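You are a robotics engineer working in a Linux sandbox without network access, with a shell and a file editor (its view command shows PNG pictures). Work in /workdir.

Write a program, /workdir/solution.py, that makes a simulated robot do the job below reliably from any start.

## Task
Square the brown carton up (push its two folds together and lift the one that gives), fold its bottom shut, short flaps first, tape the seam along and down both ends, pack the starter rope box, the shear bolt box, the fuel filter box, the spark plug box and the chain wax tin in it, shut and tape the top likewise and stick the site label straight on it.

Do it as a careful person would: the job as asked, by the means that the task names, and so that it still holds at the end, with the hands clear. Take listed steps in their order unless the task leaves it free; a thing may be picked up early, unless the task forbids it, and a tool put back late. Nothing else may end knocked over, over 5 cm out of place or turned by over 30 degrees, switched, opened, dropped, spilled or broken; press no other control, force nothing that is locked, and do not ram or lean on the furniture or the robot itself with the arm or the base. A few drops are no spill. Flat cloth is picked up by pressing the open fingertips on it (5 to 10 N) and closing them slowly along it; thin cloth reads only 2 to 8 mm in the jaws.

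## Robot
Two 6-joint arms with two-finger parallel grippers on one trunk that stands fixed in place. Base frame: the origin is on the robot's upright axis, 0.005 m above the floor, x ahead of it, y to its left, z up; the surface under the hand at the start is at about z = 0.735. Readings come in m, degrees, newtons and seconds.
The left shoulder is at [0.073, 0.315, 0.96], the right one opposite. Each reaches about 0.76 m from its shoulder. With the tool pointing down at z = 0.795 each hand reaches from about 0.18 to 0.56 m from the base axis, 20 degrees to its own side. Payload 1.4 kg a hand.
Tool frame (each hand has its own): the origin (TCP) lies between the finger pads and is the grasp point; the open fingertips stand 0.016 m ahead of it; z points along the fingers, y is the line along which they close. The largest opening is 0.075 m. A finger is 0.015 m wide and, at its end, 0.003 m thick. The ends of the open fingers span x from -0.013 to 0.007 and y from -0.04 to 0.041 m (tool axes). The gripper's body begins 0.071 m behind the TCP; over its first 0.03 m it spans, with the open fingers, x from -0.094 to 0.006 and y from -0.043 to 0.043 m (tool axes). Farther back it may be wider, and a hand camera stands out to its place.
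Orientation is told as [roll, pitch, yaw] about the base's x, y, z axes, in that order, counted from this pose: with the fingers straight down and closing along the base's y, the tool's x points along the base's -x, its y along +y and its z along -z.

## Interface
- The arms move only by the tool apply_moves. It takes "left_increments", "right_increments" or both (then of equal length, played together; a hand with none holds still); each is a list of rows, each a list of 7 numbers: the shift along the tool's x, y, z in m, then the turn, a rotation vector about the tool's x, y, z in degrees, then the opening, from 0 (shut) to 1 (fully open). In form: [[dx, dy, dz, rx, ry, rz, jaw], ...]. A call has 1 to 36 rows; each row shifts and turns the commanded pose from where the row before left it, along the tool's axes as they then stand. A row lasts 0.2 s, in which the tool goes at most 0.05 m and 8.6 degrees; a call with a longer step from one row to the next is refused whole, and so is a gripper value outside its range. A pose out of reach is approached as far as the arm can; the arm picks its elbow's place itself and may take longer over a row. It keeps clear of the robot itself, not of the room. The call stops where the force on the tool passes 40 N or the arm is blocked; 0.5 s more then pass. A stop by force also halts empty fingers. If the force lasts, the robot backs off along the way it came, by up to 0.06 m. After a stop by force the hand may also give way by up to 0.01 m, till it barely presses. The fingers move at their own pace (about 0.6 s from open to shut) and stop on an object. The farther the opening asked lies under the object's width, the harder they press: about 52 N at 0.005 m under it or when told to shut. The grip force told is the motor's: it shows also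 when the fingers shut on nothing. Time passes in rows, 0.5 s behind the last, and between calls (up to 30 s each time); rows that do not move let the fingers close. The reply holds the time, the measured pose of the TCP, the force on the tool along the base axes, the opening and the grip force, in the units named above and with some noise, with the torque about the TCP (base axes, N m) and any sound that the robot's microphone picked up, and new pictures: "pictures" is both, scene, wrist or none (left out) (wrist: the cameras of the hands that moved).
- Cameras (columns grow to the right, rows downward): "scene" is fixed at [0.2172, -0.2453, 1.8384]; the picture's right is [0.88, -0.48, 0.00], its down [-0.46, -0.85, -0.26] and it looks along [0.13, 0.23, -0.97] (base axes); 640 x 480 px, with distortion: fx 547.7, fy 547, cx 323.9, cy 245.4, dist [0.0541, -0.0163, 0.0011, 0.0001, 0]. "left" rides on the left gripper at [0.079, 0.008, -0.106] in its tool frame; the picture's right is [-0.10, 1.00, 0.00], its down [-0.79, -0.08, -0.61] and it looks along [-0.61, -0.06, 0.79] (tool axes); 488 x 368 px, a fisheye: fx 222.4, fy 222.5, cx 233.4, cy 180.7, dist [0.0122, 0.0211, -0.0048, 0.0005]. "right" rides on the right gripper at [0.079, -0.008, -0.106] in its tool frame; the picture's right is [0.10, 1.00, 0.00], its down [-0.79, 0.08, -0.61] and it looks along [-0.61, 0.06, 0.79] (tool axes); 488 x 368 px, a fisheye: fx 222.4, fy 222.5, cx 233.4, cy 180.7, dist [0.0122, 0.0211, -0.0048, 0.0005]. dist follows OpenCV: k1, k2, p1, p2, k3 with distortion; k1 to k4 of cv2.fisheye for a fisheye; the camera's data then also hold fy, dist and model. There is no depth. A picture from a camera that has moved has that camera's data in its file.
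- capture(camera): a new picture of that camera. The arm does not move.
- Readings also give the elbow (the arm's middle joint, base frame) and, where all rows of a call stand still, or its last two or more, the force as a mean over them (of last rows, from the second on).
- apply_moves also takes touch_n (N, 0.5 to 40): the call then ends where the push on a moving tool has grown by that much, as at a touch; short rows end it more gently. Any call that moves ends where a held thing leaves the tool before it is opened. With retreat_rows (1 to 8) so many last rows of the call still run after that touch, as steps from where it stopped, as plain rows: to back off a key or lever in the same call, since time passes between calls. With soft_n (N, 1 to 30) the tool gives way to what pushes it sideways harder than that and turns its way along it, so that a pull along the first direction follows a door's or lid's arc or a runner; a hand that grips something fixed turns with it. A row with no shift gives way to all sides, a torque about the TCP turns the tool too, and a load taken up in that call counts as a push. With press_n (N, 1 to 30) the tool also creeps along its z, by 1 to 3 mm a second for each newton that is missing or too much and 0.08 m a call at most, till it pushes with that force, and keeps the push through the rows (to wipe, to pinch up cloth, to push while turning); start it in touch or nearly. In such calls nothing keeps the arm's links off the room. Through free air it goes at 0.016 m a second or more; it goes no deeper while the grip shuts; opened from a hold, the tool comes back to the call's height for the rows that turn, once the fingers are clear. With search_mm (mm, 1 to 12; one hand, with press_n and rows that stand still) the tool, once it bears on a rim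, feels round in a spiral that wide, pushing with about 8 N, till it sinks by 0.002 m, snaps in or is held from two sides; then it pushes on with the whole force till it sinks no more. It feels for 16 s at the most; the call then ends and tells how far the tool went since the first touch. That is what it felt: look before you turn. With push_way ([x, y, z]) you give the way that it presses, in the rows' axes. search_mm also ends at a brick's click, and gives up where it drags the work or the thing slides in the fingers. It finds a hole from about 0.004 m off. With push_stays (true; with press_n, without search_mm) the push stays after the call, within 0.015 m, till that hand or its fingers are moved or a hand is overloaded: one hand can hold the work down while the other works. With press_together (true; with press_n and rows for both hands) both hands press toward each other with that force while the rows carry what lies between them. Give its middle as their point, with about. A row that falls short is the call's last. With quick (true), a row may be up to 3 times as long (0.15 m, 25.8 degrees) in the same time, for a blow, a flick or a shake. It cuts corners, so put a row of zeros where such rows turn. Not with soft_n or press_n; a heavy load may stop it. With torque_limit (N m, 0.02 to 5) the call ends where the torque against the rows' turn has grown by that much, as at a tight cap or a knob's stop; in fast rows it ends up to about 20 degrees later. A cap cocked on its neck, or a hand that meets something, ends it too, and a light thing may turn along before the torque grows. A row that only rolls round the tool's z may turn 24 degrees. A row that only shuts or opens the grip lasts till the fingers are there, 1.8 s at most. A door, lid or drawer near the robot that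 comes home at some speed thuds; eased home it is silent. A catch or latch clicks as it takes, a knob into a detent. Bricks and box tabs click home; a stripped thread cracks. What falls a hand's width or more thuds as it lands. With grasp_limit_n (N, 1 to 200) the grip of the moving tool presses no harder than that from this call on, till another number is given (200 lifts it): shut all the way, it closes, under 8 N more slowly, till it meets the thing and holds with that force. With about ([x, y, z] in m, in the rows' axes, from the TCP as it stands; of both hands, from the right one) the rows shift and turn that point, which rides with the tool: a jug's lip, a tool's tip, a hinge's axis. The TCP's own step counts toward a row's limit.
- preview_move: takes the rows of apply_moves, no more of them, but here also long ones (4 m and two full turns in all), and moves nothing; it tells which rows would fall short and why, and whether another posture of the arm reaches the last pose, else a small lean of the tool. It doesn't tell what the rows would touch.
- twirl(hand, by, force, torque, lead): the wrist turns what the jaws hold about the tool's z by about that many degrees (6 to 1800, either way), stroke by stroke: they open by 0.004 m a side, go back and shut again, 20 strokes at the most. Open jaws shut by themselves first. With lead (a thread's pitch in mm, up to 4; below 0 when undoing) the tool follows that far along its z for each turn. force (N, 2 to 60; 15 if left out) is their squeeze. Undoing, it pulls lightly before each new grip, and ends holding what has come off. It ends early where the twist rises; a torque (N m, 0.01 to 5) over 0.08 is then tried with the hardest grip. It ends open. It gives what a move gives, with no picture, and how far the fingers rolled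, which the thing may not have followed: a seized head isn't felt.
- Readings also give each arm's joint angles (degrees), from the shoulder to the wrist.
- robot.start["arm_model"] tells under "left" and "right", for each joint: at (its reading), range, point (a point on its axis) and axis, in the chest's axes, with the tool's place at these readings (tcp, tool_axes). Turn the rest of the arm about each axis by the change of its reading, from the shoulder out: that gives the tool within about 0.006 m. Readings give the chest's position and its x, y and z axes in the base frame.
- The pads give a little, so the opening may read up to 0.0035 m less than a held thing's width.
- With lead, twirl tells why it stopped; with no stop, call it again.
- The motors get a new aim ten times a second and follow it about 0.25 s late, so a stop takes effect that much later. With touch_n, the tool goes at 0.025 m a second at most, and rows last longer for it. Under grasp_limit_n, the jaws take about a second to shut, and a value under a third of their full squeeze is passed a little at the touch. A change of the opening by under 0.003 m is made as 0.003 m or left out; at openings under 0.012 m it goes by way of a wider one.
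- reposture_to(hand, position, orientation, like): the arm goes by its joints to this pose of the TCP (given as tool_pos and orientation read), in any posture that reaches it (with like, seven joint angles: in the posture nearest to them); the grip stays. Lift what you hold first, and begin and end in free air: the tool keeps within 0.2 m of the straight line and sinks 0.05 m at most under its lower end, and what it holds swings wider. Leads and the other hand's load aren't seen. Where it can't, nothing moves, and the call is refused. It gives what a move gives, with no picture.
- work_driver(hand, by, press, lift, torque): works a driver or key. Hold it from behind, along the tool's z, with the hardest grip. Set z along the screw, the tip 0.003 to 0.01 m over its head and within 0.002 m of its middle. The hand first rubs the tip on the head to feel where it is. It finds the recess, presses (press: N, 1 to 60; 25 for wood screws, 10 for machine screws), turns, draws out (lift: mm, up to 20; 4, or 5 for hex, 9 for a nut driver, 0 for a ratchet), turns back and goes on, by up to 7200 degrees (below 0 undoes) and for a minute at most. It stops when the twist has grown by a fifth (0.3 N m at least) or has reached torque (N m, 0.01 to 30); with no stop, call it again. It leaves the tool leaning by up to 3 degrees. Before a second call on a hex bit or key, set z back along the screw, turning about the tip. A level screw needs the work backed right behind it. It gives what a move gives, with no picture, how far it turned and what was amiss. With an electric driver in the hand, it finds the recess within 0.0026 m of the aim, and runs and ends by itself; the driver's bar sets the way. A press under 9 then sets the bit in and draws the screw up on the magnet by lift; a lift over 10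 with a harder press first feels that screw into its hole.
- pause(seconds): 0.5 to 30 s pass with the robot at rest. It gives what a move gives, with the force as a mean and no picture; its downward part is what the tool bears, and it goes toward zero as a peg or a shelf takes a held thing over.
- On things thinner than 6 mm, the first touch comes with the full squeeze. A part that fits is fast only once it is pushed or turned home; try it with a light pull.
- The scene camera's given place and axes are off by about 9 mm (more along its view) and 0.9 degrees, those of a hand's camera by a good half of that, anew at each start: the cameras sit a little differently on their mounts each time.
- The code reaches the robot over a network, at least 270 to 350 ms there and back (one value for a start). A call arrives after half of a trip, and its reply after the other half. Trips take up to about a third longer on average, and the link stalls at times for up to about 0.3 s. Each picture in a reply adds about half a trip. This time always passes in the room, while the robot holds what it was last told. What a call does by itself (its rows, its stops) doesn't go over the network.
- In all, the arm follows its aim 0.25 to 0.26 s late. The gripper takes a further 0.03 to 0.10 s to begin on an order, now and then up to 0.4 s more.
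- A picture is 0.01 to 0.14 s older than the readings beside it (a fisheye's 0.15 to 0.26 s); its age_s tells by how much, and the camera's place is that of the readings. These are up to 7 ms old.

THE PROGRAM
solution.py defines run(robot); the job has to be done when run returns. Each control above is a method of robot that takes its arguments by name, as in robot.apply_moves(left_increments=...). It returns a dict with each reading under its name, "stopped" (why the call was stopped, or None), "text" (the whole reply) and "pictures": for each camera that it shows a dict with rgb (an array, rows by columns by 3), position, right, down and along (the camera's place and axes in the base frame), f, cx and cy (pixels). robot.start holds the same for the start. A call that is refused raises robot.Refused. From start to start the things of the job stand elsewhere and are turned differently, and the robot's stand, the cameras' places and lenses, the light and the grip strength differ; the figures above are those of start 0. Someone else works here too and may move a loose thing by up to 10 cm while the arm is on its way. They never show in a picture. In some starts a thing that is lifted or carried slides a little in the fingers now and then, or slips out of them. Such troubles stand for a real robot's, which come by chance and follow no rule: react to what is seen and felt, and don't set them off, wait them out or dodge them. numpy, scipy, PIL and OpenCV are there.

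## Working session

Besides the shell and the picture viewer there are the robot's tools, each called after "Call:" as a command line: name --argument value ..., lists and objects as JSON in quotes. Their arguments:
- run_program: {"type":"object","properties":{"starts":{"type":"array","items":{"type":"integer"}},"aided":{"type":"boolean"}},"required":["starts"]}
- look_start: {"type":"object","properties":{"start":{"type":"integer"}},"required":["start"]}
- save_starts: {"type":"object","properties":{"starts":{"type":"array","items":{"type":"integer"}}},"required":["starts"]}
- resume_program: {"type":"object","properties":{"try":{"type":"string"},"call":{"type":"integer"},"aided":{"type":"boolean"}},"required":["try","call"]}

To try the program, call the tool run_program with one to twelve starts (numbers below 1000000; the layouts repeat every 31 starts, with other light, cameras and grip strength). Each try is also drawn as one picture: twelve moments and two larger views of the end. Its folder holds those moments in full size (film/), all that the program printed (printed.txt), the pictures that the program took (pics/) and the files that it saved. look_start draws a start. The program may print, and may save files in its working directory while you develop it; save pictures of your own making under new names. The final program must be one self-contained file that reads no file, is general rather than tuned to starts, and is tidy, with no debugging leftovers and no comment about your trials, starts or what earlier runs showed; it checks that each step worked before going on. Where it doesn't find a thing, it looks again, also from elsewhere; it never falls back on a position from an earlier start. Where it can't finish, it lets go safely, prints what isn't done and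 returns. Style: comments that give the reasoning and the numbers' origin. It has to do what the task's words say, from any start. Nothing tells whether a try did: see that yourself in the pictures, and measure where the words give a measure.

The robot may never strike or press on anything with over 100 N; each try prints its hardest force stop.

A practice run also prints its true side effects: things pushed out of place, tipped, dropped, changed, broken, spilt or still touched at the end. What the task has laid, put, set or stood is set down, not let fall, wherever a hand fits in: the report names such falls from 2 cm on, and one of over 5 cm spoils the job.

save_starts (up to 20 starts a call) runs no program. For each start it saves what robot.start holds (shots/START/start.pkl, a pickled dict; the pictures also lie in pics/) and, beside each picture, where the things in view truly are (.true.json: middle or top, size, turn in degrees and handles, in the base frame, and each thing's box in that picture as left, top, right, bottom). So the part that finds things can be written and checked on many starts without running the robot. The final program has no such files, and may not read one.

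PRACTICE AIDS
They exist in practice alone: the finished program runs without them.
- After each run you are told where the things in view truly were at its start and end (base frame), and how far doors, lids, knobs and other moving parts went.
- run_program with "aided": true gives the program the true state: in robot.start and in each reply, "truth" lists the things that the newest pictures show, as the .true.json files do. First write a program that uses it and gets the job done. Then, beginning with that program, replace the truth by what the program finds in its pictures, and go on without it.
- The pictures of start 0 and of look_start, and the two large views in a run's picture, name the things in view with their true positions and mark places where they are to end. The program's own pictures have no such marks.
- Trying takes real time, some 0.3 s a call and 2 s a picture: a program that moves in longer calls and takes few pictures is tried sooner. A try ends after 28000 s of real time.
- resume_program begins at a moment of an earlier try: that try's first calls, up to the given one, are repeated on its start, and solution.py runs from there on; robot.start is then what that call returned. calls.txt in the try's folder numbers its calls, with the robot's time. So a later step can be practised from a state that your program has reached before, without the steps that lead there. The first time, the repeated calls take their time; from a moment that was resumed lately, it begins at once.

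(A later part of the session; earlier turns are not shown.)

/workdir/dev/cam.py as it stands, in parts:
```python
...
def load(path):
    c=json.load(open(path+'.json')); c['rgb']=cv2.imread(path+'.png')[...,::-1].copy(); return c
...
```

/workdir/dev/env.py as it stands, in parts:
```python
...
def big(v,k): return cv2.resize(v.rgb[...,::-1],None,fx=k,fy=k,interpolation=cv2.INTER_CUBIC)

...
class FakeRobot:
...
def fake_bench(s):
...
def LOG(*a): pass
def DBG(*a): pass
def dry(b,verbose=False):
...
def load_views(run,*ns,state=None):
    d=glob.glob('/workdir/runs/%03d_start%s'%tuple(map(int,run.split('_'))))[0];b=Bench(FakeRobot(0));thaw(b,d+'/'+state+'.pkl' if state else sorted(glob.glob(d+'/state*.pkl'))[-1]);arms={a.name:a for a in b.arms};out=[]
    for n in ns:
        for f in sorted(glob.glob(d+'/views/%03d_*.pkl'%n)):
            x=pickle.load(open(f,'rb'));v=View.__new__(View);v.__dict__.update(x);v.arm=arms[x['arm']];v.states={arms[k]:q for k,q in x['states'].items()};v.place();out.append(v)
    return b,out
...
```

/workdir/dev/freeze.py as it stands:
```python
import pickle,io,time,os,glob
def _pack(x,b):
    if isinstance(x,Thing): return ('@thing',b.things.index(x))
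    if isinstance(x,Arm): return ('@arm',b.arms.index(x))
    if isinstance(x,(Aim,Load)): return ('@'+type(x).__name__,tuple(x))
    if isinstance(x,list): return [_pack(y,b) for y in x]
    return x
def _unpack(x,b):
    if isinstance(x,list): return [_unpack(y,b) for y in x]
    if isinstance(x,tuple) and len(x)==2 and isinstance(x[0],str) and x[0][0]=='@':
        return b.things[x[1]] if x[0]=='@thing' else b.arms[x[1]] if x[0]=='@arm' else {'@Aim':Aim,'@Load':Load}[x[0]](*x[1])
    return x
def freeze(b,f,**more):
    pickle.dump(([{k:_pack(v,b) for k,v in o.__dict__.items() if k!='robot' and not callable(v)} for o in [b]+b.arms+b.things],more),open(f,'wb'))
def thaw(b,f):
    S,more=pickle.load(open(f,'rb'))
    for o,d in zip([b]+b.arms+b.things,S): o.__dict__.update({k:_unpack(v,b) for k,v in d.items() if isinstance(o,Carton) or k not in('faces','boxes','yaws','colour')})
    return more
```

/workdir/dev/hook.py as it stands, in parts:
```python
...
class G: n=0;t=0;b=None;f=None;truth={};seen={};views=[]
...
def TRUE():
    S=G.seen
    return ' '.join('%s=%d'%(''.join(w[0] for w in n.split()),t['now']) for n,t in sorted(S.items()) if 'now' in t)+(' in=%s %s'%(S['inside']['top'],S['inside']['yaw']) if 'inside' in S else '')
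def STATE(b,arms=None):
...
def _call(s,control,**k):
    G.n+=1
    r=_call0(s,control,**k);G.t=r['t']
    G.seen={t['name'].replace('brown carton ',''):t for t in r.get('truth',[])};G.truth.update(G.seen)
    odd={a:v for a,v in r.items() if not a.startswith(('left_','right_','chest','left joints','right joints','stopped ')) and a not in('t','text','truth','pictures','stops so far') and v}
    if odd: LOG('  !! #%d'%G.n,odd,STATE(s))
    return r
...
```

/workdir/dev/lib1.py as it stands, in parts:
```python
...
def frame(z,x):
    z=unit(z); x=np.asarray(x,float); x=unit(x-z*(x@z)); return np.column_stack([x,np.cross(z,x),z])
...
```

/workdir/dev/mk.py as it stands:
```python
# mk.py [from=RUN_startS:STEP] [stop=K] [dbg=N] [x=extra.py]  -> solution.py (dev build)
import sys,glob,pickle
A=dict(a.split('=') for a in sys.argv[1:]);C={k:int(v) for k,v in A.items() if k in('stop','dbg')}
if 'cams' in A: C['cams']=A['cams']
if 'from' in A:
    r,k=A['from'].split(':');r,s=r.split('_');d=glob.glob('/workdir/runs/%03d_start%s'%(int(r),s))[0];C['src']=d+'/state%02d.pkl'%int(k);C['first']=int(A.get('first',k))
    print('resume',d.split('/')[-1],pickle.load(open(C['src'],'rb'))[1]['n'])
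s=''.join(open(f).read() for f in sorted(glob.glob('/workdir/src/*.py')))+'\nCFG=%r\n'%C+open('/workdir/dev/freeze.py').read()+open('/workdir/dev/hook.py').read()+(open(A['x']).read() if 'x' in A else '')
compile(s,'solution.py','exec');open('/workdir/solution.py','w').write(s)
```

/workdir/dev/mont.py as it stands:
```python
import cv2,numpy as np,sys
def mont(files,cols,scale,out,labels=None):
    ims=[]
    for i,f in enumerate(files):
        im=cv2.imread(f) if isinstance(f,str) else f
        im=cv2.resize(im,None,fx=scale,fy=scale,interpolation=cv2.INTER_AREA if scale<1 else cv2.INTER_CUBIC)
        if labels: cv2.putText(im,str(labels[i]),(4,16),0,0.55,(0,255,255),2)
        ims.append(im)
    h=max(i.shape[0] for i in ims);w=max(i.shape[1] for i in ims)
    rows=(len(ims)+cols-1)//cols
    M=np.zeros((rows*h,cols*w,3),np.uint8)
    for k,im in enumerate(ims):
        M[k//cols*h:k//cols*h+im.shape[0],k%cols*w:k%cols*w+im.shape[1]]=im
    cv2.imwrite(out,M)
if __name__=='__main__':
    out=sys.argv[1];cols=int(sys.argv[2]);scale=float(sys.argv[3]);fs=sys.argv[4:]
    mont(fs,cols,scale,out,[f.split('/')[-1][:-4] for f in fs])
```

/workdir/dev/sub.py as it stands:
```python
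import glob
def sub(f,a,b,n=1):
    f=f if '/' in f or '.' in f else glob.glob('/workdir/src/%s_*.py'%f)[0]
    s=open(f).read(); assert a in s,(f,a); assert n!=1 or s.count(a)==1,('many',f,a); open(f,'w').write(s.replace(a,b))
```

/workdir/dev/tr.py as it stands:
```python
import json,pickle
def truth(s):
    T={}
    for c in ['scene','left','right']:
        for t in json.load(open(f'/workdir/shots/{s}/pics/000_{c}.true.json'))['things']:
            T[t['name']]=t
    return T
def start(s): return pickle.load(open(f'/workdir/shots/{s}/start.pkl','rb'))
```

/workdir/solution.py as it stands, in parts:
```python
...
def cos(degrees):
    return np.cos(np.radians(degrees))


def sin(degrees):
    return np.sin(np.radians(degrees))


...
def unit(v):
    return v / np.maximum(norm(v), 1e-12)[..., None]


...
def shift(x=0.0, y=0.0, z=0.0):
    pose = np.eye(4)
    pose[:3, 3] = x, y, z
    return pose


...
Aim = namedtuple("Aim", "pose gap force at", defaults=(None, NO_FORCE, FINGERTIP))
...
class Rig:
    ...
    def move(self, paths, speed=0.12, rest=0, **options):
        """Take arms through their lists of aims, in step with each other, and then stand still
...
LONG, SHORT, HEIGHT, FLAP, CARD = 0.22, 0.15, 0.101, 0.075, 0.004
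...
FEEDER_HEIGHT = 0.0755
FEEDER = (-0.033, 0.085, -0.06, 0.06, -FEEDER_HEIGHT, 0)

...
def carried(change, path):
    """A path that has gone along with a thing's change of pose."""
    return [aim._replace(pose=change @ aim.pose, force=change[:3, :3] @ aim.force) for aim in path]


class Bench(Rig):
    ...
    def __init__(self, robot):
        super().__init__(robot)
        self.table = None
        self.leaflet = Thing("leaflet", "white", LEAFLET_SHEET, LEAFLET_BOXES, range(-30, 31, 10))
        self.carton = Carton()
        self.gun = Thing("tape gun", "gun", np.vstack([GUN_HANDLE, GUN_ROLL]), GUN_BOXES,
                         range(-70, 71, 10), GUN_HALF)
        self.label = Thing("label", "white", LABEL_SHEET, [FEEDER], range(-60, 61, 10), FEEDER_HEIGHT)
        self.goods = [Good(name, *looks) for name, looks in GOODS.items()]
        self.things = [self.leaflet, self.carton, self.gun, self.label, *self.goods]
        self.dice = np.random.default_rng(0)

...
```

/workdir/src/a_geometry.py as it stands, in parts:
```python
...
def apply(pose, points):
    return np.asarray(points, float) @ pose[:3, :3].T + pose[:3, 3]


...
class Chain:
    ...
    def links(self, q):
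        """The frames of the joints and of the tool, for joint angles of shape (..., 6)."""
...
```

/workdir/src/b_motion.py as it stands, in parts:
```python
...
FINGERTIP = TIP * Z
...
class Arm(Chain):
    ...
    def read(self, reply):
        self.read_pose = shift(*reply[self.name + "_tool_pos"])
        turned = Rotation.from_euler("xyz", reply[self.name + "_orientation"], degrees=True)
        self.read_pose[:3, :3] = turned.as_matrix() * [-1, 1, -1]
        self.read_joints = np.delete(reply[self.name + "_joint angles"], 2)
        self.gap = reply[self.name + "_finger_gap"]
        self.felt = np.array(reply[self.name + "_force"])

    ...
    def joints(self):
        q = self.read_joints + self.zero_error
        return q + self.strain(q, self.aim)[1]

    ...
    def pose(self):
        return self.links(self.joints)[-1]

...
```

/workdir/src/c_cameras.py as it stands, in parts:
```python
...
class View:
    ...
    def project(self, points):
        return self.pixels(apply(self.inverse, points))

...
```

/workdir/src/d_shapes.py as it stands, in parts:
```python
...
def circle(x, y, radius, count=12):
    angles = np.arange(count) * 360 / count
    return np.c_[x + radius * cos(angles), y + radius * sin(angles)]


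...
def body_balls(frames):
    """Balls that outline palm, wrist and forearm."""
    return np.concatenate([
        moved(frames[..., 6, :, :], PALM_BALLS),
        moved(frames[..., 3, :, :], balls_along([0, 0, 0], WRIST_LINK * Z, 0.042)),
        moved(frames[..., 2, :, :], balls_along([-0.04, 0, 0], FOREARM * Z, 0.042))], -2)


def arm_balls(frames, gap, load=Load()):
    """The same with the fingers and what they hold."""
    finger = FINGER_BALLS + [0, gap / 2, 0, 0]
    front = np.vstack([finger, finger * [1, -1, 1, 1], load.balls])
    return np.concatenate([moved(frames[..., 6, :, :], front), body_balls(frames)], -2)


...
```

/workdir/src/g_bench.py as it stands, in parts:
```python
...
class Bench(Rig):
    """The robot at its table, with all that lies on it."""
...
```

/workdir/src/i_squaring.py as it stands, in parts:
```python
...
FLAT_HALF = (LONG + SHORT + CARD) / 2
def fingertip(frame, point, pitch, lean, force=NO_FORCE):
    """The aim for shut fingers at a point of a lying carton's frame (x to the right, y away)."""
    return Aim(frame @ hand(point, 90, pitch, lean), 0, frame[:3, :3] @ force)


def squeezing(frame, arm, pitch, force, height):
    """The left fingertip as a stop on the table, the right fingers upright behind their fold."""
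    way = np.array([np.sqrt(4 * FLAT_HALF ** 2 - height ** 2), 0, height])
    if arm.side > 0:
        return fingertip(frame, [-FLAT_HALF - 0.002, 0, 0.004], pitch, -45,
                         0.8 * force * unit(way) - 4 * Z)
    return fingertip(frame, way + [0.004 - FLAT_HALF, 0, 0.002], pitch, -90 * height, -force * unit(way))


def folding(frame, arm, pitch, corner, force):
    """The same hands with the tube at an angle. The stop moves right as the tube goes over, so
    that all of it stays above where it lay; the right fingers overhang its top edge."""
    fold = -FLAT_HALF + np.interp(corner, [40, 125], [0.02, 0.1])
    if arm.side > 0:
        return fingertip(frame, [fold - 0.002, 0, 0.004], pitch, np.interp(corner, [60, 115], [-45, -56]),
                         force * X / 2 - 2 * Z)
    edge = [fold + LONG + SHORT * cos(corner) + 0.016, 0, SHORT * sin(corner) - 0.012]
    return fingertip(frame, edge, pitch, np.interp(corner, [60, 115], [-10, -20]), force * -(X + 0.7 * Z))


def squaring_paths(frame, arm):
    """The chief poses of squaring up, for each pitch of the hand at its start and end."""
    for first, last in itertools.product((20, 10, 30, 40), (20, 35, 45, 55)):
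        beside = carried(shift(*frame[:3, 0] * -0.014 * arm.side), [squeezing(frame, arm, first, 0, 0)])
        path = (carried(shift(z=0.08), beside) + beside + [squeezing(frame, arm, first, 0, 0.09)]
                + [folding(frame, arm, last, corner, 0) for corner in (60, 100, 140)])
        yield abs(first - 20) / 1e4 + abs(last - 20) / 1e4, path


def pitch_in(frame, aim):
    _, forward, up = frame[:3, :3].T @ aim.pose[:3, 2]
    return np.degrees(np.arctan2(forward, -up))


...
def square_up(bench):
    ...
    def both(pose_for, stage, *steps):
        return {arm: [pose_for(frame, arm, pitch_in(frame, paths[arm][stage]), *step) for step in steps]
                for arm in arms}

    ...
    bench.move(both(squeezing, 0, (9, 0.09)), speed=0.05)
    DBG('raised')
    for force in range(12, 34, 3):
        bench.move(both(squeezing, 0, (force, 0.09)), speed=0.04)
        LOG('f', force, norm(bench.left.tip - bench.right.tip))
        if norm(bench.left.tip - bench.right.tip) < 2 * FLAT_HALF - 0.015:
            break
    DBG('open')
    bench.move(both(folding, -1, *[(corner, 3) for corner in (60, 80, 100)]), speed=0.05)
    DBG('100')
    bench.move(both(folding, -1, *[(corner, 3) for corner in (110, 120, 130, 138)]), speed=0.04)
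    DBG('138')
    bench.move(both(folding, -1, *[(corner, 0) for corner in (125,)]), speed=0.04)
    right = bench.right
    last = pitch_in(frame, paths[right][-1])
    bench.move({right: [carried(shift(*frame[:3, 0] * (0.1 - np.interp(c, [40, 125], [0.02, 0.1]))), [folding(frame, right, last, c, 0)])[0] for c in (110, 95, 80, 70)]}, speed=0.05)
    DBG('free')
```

View /workdir/v/a.png

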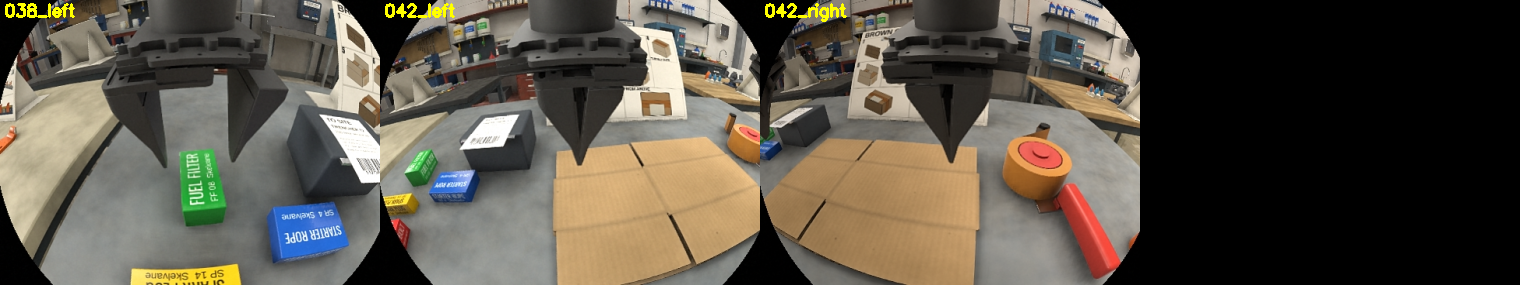

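```bash
cd /workdir; cat > dev/vw.py <<'E'
# vw.py RUN_start first last [cams=lrs] [size] [zoom]: pictures by call number (l,r wrist; s scene)
import sys;exec(open('/workdir/dev/env.py').read());import cam
a=sys.argv;ims=[];lab=[];cams=a[4] if len(a)>4 else 'lr';S=int(a[5]) if len(a)>5 else 380;zoom=float(a[6]) if len(a)>6 else 1
for run in a[1].split(','):
  d=glob.glob('/workdir/runs/%03d_start%s'%tuple(map(int,run.split('_'))))[0];fs=sorted(glob.glob(d+'/views/*.pkl'));last=int(fs[-1].split('/')[-1][:3])
  ns=[int(x) for x in a[2].split(',')] if ',' in a[2] else range(int(a[2])%(last+1),int(a[3])%(last+1)+1)
  b=Bench(FakeRobot(0));thaw(b,sorted(glob.glob(d+'/state*.pkl'))[-1]);P=np.r_[(b.carton.pose[:2,3] if b.carton.pose is not None else [.42,0]),.82]
  for f in fs:
    n,c=os.path.basename(f)[:-4].split('_')
    if int(n) not in ns or c[0] not in cams: continue
    x=pickle.load(open(f,'rb'));im=np.ascontiguousarray(x['rgb'][...,::-1])
    if c=='scene':
        R=np.array([x['right'],x['down'],x['along']]);pr=lambda P:(lambda p:p[:2]/p[2]*x['f']+[x['cx'],x['cy']])(R@(P-x['position']));w=.33/zoom
        im=cv2.warpAffine(im,cv2.getAffineTransform(np.float32([pr(P),pr(P-w*Y),pr(P+w*X)]),np.float32([[S/2,S*.375],[S,S*.375],[S/2,-S*.125]])),(S,int(S*.75)),flags=cv2.INTER_CUBIC)
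    else:
        im=cv2.getRectSubPix(im,(int(488/zoom),int(368/zoom)),(243.5-20*(zoom>1),183.5-20*(zoom>1)));im=cv2.resize(im[::-1,::-1],(S,int(S*.75)),interpolation=cv2.INTER_AREA if S*zoom<488 else cv2.INTER_CUBIC)
    ims.append(im);lab.append(n+c[0])
mont(ims,min(len(ims),max(1,1560//S)//len(cams)*len(cams)),1,'/workdir/v/a.png',lab)
E
python3 - <<'E'
import sys;sys.path.insert(0,'dev')
from sub import sub
sub('dev/hook.py',"    if odd: LOG(","    if 'scene' in (r.get('pictures') or {}): os.makedirs('views',exist_ok=True);pickle.dump(dict(r['pictures']['scene']),open('views/%03d_scene.pkl'%G.n,'wb'))\n    if odd: LOG(")
E
python3 dev/vw.py 43_20 33 38 lr 380 1.6; tail -8 runs/043_start6/calls.txt | cut -c1-400
```

```text
38 106.3 s apply_moves
39 111.8 s apply_moves
40 112.9 s apply_moves
41 115.5 s apply_moves
42 117.1 s apply_moves
43 118.1 s reposture_to
44 119.2 s reposture_to
45 120.2 s apply_moves
```

View /workdir/v/a.png

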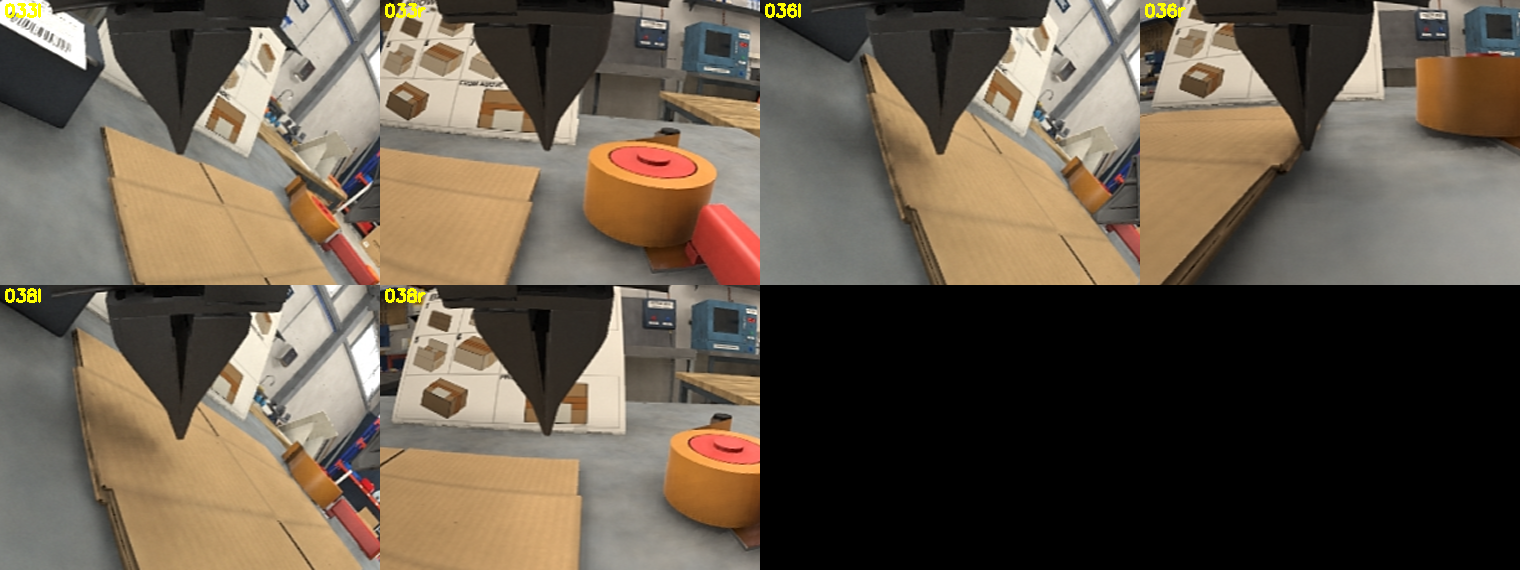

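```bash
cd /workdir; ls runs/043_start20/film; python3 - <<'E'
exec(open('/workdir/dev/env.py').read())
b,V=load_views('43_20',36,38)
for v in V[::2]:
    q=v.joints(b.left);F=b.left.links(q);B=body_balls(F);i=(B[:,2]-B[:,3]).argmin();print(q,apply(F[-1],FINGERTIP),B[i],F[-1][2,:3],v.pose[:3,3])
b,V=load_views('43_6',45)
v=V[0];q=v.joints(b.left);F=b.left.links(q);B=body_balls(F);i=(B[:,2]-B[:,3]).argmin();print(q,apply(F[-1],FINGERTIP),B[i],F[-1][2,:3],v.pose[:3,3])
ims=[]
for run,n in(('43_20',36),('43_20',44),('43_6',45)):
    b,V=load_views(run,n);v=V[1];F=b.left.links(v.joints(b.left));im=big(v,3)
    for p in v.project(arm_balls(F,0)[:,:3]):cv2.circle(im,tuple(int(x) for x in p*3+1),2,(255,0,255),-1)
    ims.append(cv2.getRectSubPix(im,(500,500),tuple(map(float,3*v.project(apply(F[-1],[0,0,-.03])))))[::-1,::-1].copy())
mont(ims,3,1,'v/a.png')
E
grep -n "stopped in" runs/043_start6/log.txt | head -1 | cut -c150-
```

```text
00_0s.png
01_14s.png
02_25s.png
03_36s.png
04_48s.png
05_69s.png
06_86s.png
07_97s.png
08_104s.png
09_111s.png
10_122s.png
11_130s.png
[ 11.81   36.424 129.395 -15.947  49.523  15.278] [0.389 0.098 0.015] [0.399 0.18  0.037 0.001] [-0.345 -0.671 -0.656] [0.281 0.197 0.066]
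[ 13.487  37.467 128.124 -17.654  47.032  15.947] [0.39  0.081 0.02 ] [0.403 0.163 0.038 0.001] [-0.361 -0.698 -0.619] [0.286 0.187 0.064]
[ 30.532  34.918 135.219 -26.508  60.2    36.316] [0.318 0.011 0.005] [0.329 0.093 0.028 0.001] [-0.259 -0.669 -0.697] [0.214 0.101 0.069]
manded pose is now the measured one'} |l e[-12  25   1] 5d F[0 1 0] g0 |r e[-2 -6 -1] 1d F[-1  0  1] g0
```

View /workdir/v/a.png

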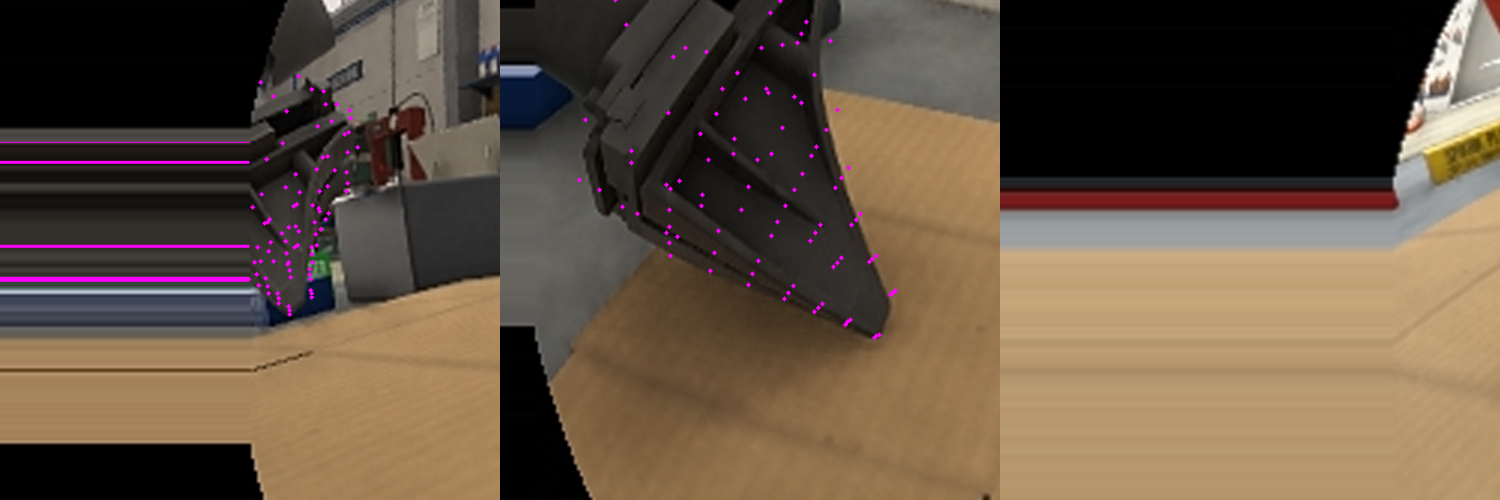

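```bash
cd /workdir; python3 - <<'E'
exec(open('/workdir/dev/env.py').read())
b,V=load_views('43_6',state='state02');dry(b);c=b.call;n=[0]
def call(control,**k):
    n[0]+=1
    if n[0] in(2,3): print((np.array(k['left_increments'])*[1e3,1e3,1e3,1,1,1,1]).round(1)[-8:])
    return c(control,**k)
b.call=call;square_up(b)
E
python3 dev/mont.py v/a.png 2 1.2 runs/043_start6/film/1[01]*
```

```text
[[14.5 20.4  4.2 -3.9  2.3 -1.2  0. ]
 [ 7.7 10.6  1.1 -2.3  1.1 -0.6  0. ]
 [ 1.5  8.  11.6  0.5 -0.7  0.4  0. ]
 [ 4.6  9.8 11.   0.  -0.  -0.1  0. ]
 [ 4.5  9.8 11.   0.  -0.  -0.1  0. ]
 [ 4.5  9.8 11.1  0.  -0.  -0.1  0. ]
 [-1.9  6.2 12.5  0.5 -0.7  0.3  0. ]]
[[ -0.6  -5.4   4.9  -0.1   0.1  -0.3   0. ]
 [  1.9  -3.7   4.4  -0.4   0.4  -0.3   0. ]
 [ -8.2 -18.2  -1.7   3.6  -1.1   1.4   0. ]
 [ -5.  -11.4  -0.    2.1  -0.6   1.    0. ]
 [ -3.   -9.    1.1   1.8  -0.3   0.8   0. ]]
```

View /workdir/v/a.png

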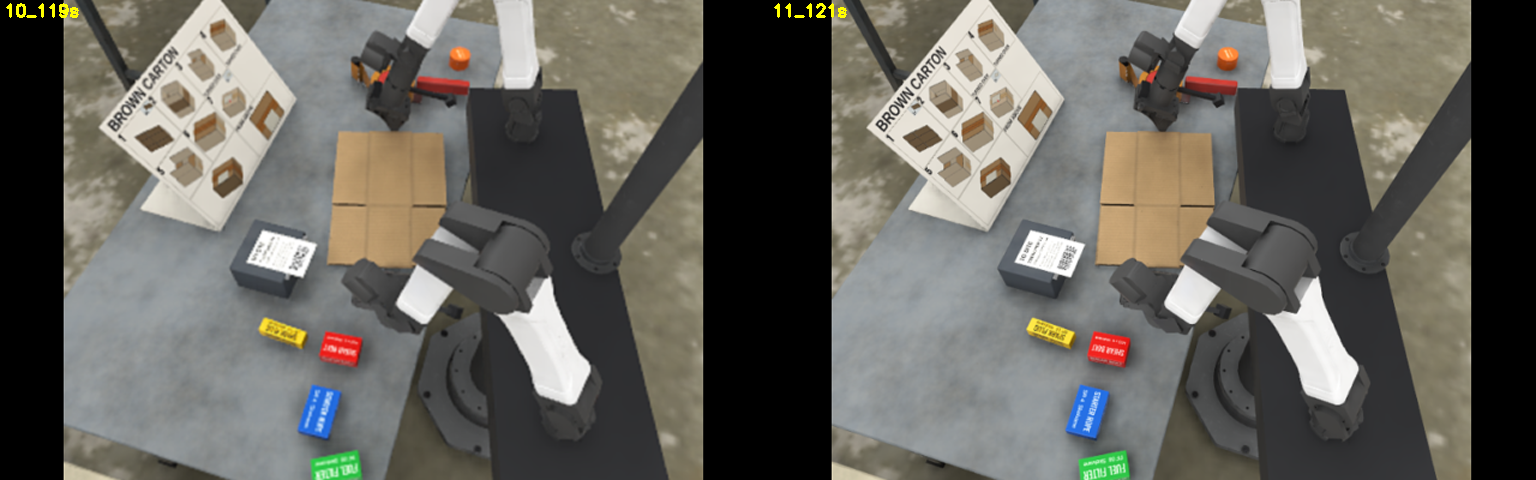

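```bash
cd /workdir
python3 - <<'E'
import sys;sys.path.insert(0,'dev')
from sub import sub
sub('d','FEEDER = (-0.033, 0.085, -0.06, 0.06, -FEEDER_HEIGHT, 0)','FEEDER_BOXES = [(-0.033, 0.085, -0.06, 0.06, -FEEDER_HEIGHT, 0), (-0.057, 0, -0.045, 0.045, -0.015, 0)]')
sub('g','LABEL_SHEET, [FEEDER], range(-60, 61, 10), FEEDER_HEIGHT)','LABEL_SHEET, FEEDER_BOXES, range(-60, 61, 10),\n                           FEEDER_HEIGHT)')
s=open('src/i_squaring.py').read()
a=s.index('def squeezing');b=s.index('def pitch_in')
s=s[:a]+'''def squeezing(frame, arm, pitch, force, height):
    """The left fingertip as a stop, pressed on the table so that it can't slip, and the right
    fingers nearly upright behind their fold, which they hold at a height."""
    stop = np.array([-FLAT_HALF - 0.008, 0, 0.004])
    way = np.array([np.sqrt(4 * FLAT_HALF ** 2 - height ** 2), 0, height])
    if arm.side > 0:
        return fingertip(frame, stop, pitch, -42, force * np.array([0.35, 0, -0.45]) - 3 * Z)
    return fingertip(frame, stop + way + [0.006, 0, 0.0005], pitch, -90 * height, -force * unit(way))


def folding(frame, arm, pitch, corner, force, fold):
    """The same hands with the tube at an angle and its left fold so far to the right of where it
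    lay. The left fingertip is off the table; the right fingers overhang the top edge."""
    fold -= FLAT_HALF
    if arm.side > 0:
        return fingertip(frame, [fold - 0.004 + 0.012 * cos(corner), 0, 0.012], pitch,
                         np.interp(corner, [60, 115], [-42, -58]), force * X * 0.7)
    edge = [fold + LONG + SHORT * cos(corner) + 0.016, 0, SHORT * sin(corner) - 0.012]
    return fingertip(frame, edge, pitch, np.interp(corner, [60, 115], [-10, -20]), force * -(X + 0.7 * Z))


def squaring_paths(frame, arm):
    """The chief poses of squaring up, for each pitch of the hand at its start and end."""
    for first, last in itertools.product((20, 10, 30, 40), (20, 35, 45, 55)):
        beside = carried(shift(*frame[:3, 0] * 0.016 * (arm.side < 0)), [squeezing(frame, arm, first, 0, 0)])
        path = ([Aim(shift(z=0.08) @ beside[0].pose, 0)] + beside + [squeezing(frame, arm, first, 0, 0.09)]
                + [folding(frame, arm, last, corner, 0, corner / 1000 - 0.04) for corner in (60, 100, 140)])
        yield abs(first - 20) / 1e4 + abs(last - 20) / 1e4, path


'''+s[b:]
a=s.index("    bench.move(both(folding, -1, *[(corner, 3) for corner in (60")
s=s[:a]+'''    for cs in (60,),(80,100),(120,),(130,140):
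        bench.move(both(folding, -1, *[(corner, 3, corner / 1000 - 0.04) for corner in cs]), speed=0.05)
        DBG(cs[-1])
    bench.move(both(folding, -1, *[(corner, 0, 0.1) for corner in (125, 110, 95, 80, 70)]), speed=0.05)
    DBG('free')
'''
open('src/i_squaring.py','w').write(s)
sub('dev/hook.py',"if 'now' in t)","if 'now' in t and abs(t['now'])>.6)")
E
python3 dev/mk.py from=43_6:2
```

```text
resume 043_start6 38
```

Call:
resume_program --try "043_start6" --call 38 --aided true

```text
start 6: the program ran to its end; ended at 140 s after 20 calls; force stops 1, the hardest at 42 N; side effects: sp carton is still touched; sp carton left is still touched; sp carton right is still touched; picture: runs/044_start6/film.png
truly, at the start (base frame, m): brown carton middle [0.339, -0.128, 0.748], turned -89.0 degrees; starter rope box middle [0.447, 0.28, 0.758], turned 78.0 degrees; brown carton inside top [0.294, -0.128, 0.825], turned -89.0 degrees; shear bolt box middle [0.419, 0.166, 0.761], turned -9.0 degrees; fuel filter box middle [0.389, 0.079, 0.765], turned -55.0 degrees; spark plug box middle [0.301, 0.1, 0.759], turned -90.0 degrees; chain wax tin middle [0.166, -0.647, 0.764], turned -74.0 degrees; site label middle [0.542, -0.002, 0.821], turned -105.0 degrees; brown carton back wall middle [0.341, -0.277, 0.757], turned to 178.0 degrees (shut 90.0, open 0.0); brown carton back top flap middle [0.429, -0.276, 0.757], turned to 0.0 degrees (shut 90.0, open 0.0); brown carton back bottom flap middle [0.252, -0.278, 0.757], turned to 0.0 degrees (shut 90.0, open 0.0); brown carton front top flap middle [0.428, -0.127, 0.748], turned to 0.0 degrees (shut 90.0, open 0.0); brown carton left wall middle [0.339, -0.092, 0.754], turned to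 2.0 degrees (shut 90.0, open 0.0); brown carton front bottom flap middle [0.25, -0.129, 0.748], turned to 0.0 degrees (shut 90.0, open 0.0); brown carton left top flap middle [0.423, -0.092, 0.754], turned to 0.0 degrees (shut 90.0, open 0.0); brown carton left bottom flap middle [0.254, -0.093, 0.754], turned to 0.0 degrees (shut 90.0, open 0.0)
truly, at the end (base frame, m): brown carton middle [0.344, -0.111, 0.755], turned -92.0 degrees; starter rope box middle [0.447, 0.28, 0.758], turned 78.0 degrees; brown carton inside top [0.302, -0.106, 0.832], turned -92.0 degrees; shear bolt box middle [0.419, 0.166, 0.761], turned -9.0 degrees; fuel filter box middle [0.41, 0.371, 0.765], turned 12.0 degrees; spark plug box middle [0.531, 0.137, 0.759], turned -18.0 degrees; chain wax tin middle [0.166, -0.647, 0.764], turned -74.0 degrees; site label middle [0.542, -0.002, 0.821], turned -105.0 degrees; brown carton left wall middle [0.348, -0.056, 0.802], turned to 38.7 degrees (shut 90.0, open 0.0); brown carton right wall middle [0.338, -0.279, 0.81], turned to 38.7 degrees (shut 90.0, open 0.0); brown carton left bottom flap middle [0.263, -0.053, 0.804], turned to -0.0 degrees (shut 90.0, open 0.0); brown carton right bottom flap middle [0.254, -0.275, 0.812], turned to -0.0 degrees (shut 90.0, open 0.0); brown carton back wall middle [0.342, -0.223, 0.858], turned to 141.3 degrees (shut 90.0, open 0.0); brown carton left top flap middle [0.433, -0.06, 0.801], turned to -0.0 degrees (shut 90.0, open 0.0); brown carton back bottom flap middle [0.253, -0.22, 0.86], turned to -0.0 degrees (shut 90.0, open 0.0); brown carton front bottom flap middle [0.256, -0.108, 0.756], turned to 0.3 degrees (shut 90.0, open 0.0)
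truly, parts that move: brown carton back wall turns from 90 (shut) to 0 (open) degrees: 178 at the start, 137.2 to 178 on the way, 141.3 at the end; brown carton back top flap turns from 90 (shut) to 0 (open) degrees: 0 at the start, 0 to 0 on the way, 0 at the end; brown carton back bottom flap turns from 90 (shut) to 0 (open) degrees: 0 at the start, 0 to 0 on the way, -0 at the end; brown carton front top flap turns from 90 (shut) to 0 (open) degrees: 0 at the start, 0 to 0 on the way, 0 at the end; brown carton left wall turns from 90 (shut) to 0 (open) degrees: 2 at the start, 2 to 42.8 on the way, 38.7 at the end; brown carton front bottom flap turns from 90 (shut) to 0 (open) degrees: 0 at the start, 0 to 0.3 on the way, 0.3 at the end; brown carton left top flap turns from 90 (shut) to 0 (open) degrees: 0 at the start, 0 to 0 on the way, -0 at the end; brown carton left bottom flap turns from 90 (shut) to 0 (open) degrees: 0 at the start, 0 to 0 on the way, -0 at the end
FAIL a move ended early (stopped in row 14 (left hand): the force on the tool passed its limit at 42 N (the readings are from after the stop); the commanded pose is now the measured one)
```

```bash
cd /workdir; cat runs/044*/log.txt | cut -c1-150; python3 dev/vw.py 44_6 41 -1 lrs 380 1.3
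```

```text
== 2 square the carton up #38 t=0
  fit #40 carton  [ 0.332 -0.202] [-89   2   1   0   2   0] m0.86 1007 d[-2  1  0] bw=178 lw=2 rw=2 in=[0.294, -0.128, 0.825] -89.0
  > sq #43 t=118 |l e[-10  10  -2] 2d F[-3 10 15] g0 |r e[-6 14 -2] 3d F[ 0 -6  1] g0 bw=178 lw=2 rw=2 in=[0.299, -0.108, 0.825] -91.0
  > raised #45 t=122 |l e[-10  10  -3] 2d F[-4 11 16] g0 |r e[-5 14 -3] 3d F[-1 -8  0] g0 bw=178 lw=2 rw=2 in=[0.299, -0.087, 0.85] -91.0
f 12 0.3752
f 15 0.3751
f 18 0.3605
f 21 0.3603
f 24 0.3604
f 27 0.3595
f 30 0.3596
f 33 0.359
  > open #54 t=132 |l e[-5 10 -2] 2d F[-2 19 27] g0 |r e[-14  31  -5] 7d F[  0 -25  15] g0 bw=142 lw=37 rw=37 in=[0.298, -0.107, 0.826] -93.0
  !! #55 {'stopped': 'stopped in row 14 (left hand): the force on the tool passed its limit at 42 N (the readings are from after the stop); the comman
  FAILED #57 a move ended early (stopped in row 14 (left hand): the force on the tool passed its limit at 42 N (the readings are from after the stop);
move:305 <- square_up:1437 <- run:1530
  > fail #58 t=140 |l e[ 0 -1  0] 0d F[0 0 0] g0 |r e[ 0  2 -1] 1d F[ 0 -1  1] g0 bw=141 lw=38 rw=38 in=[0.302, -0.106, 0.832] -92.0
```

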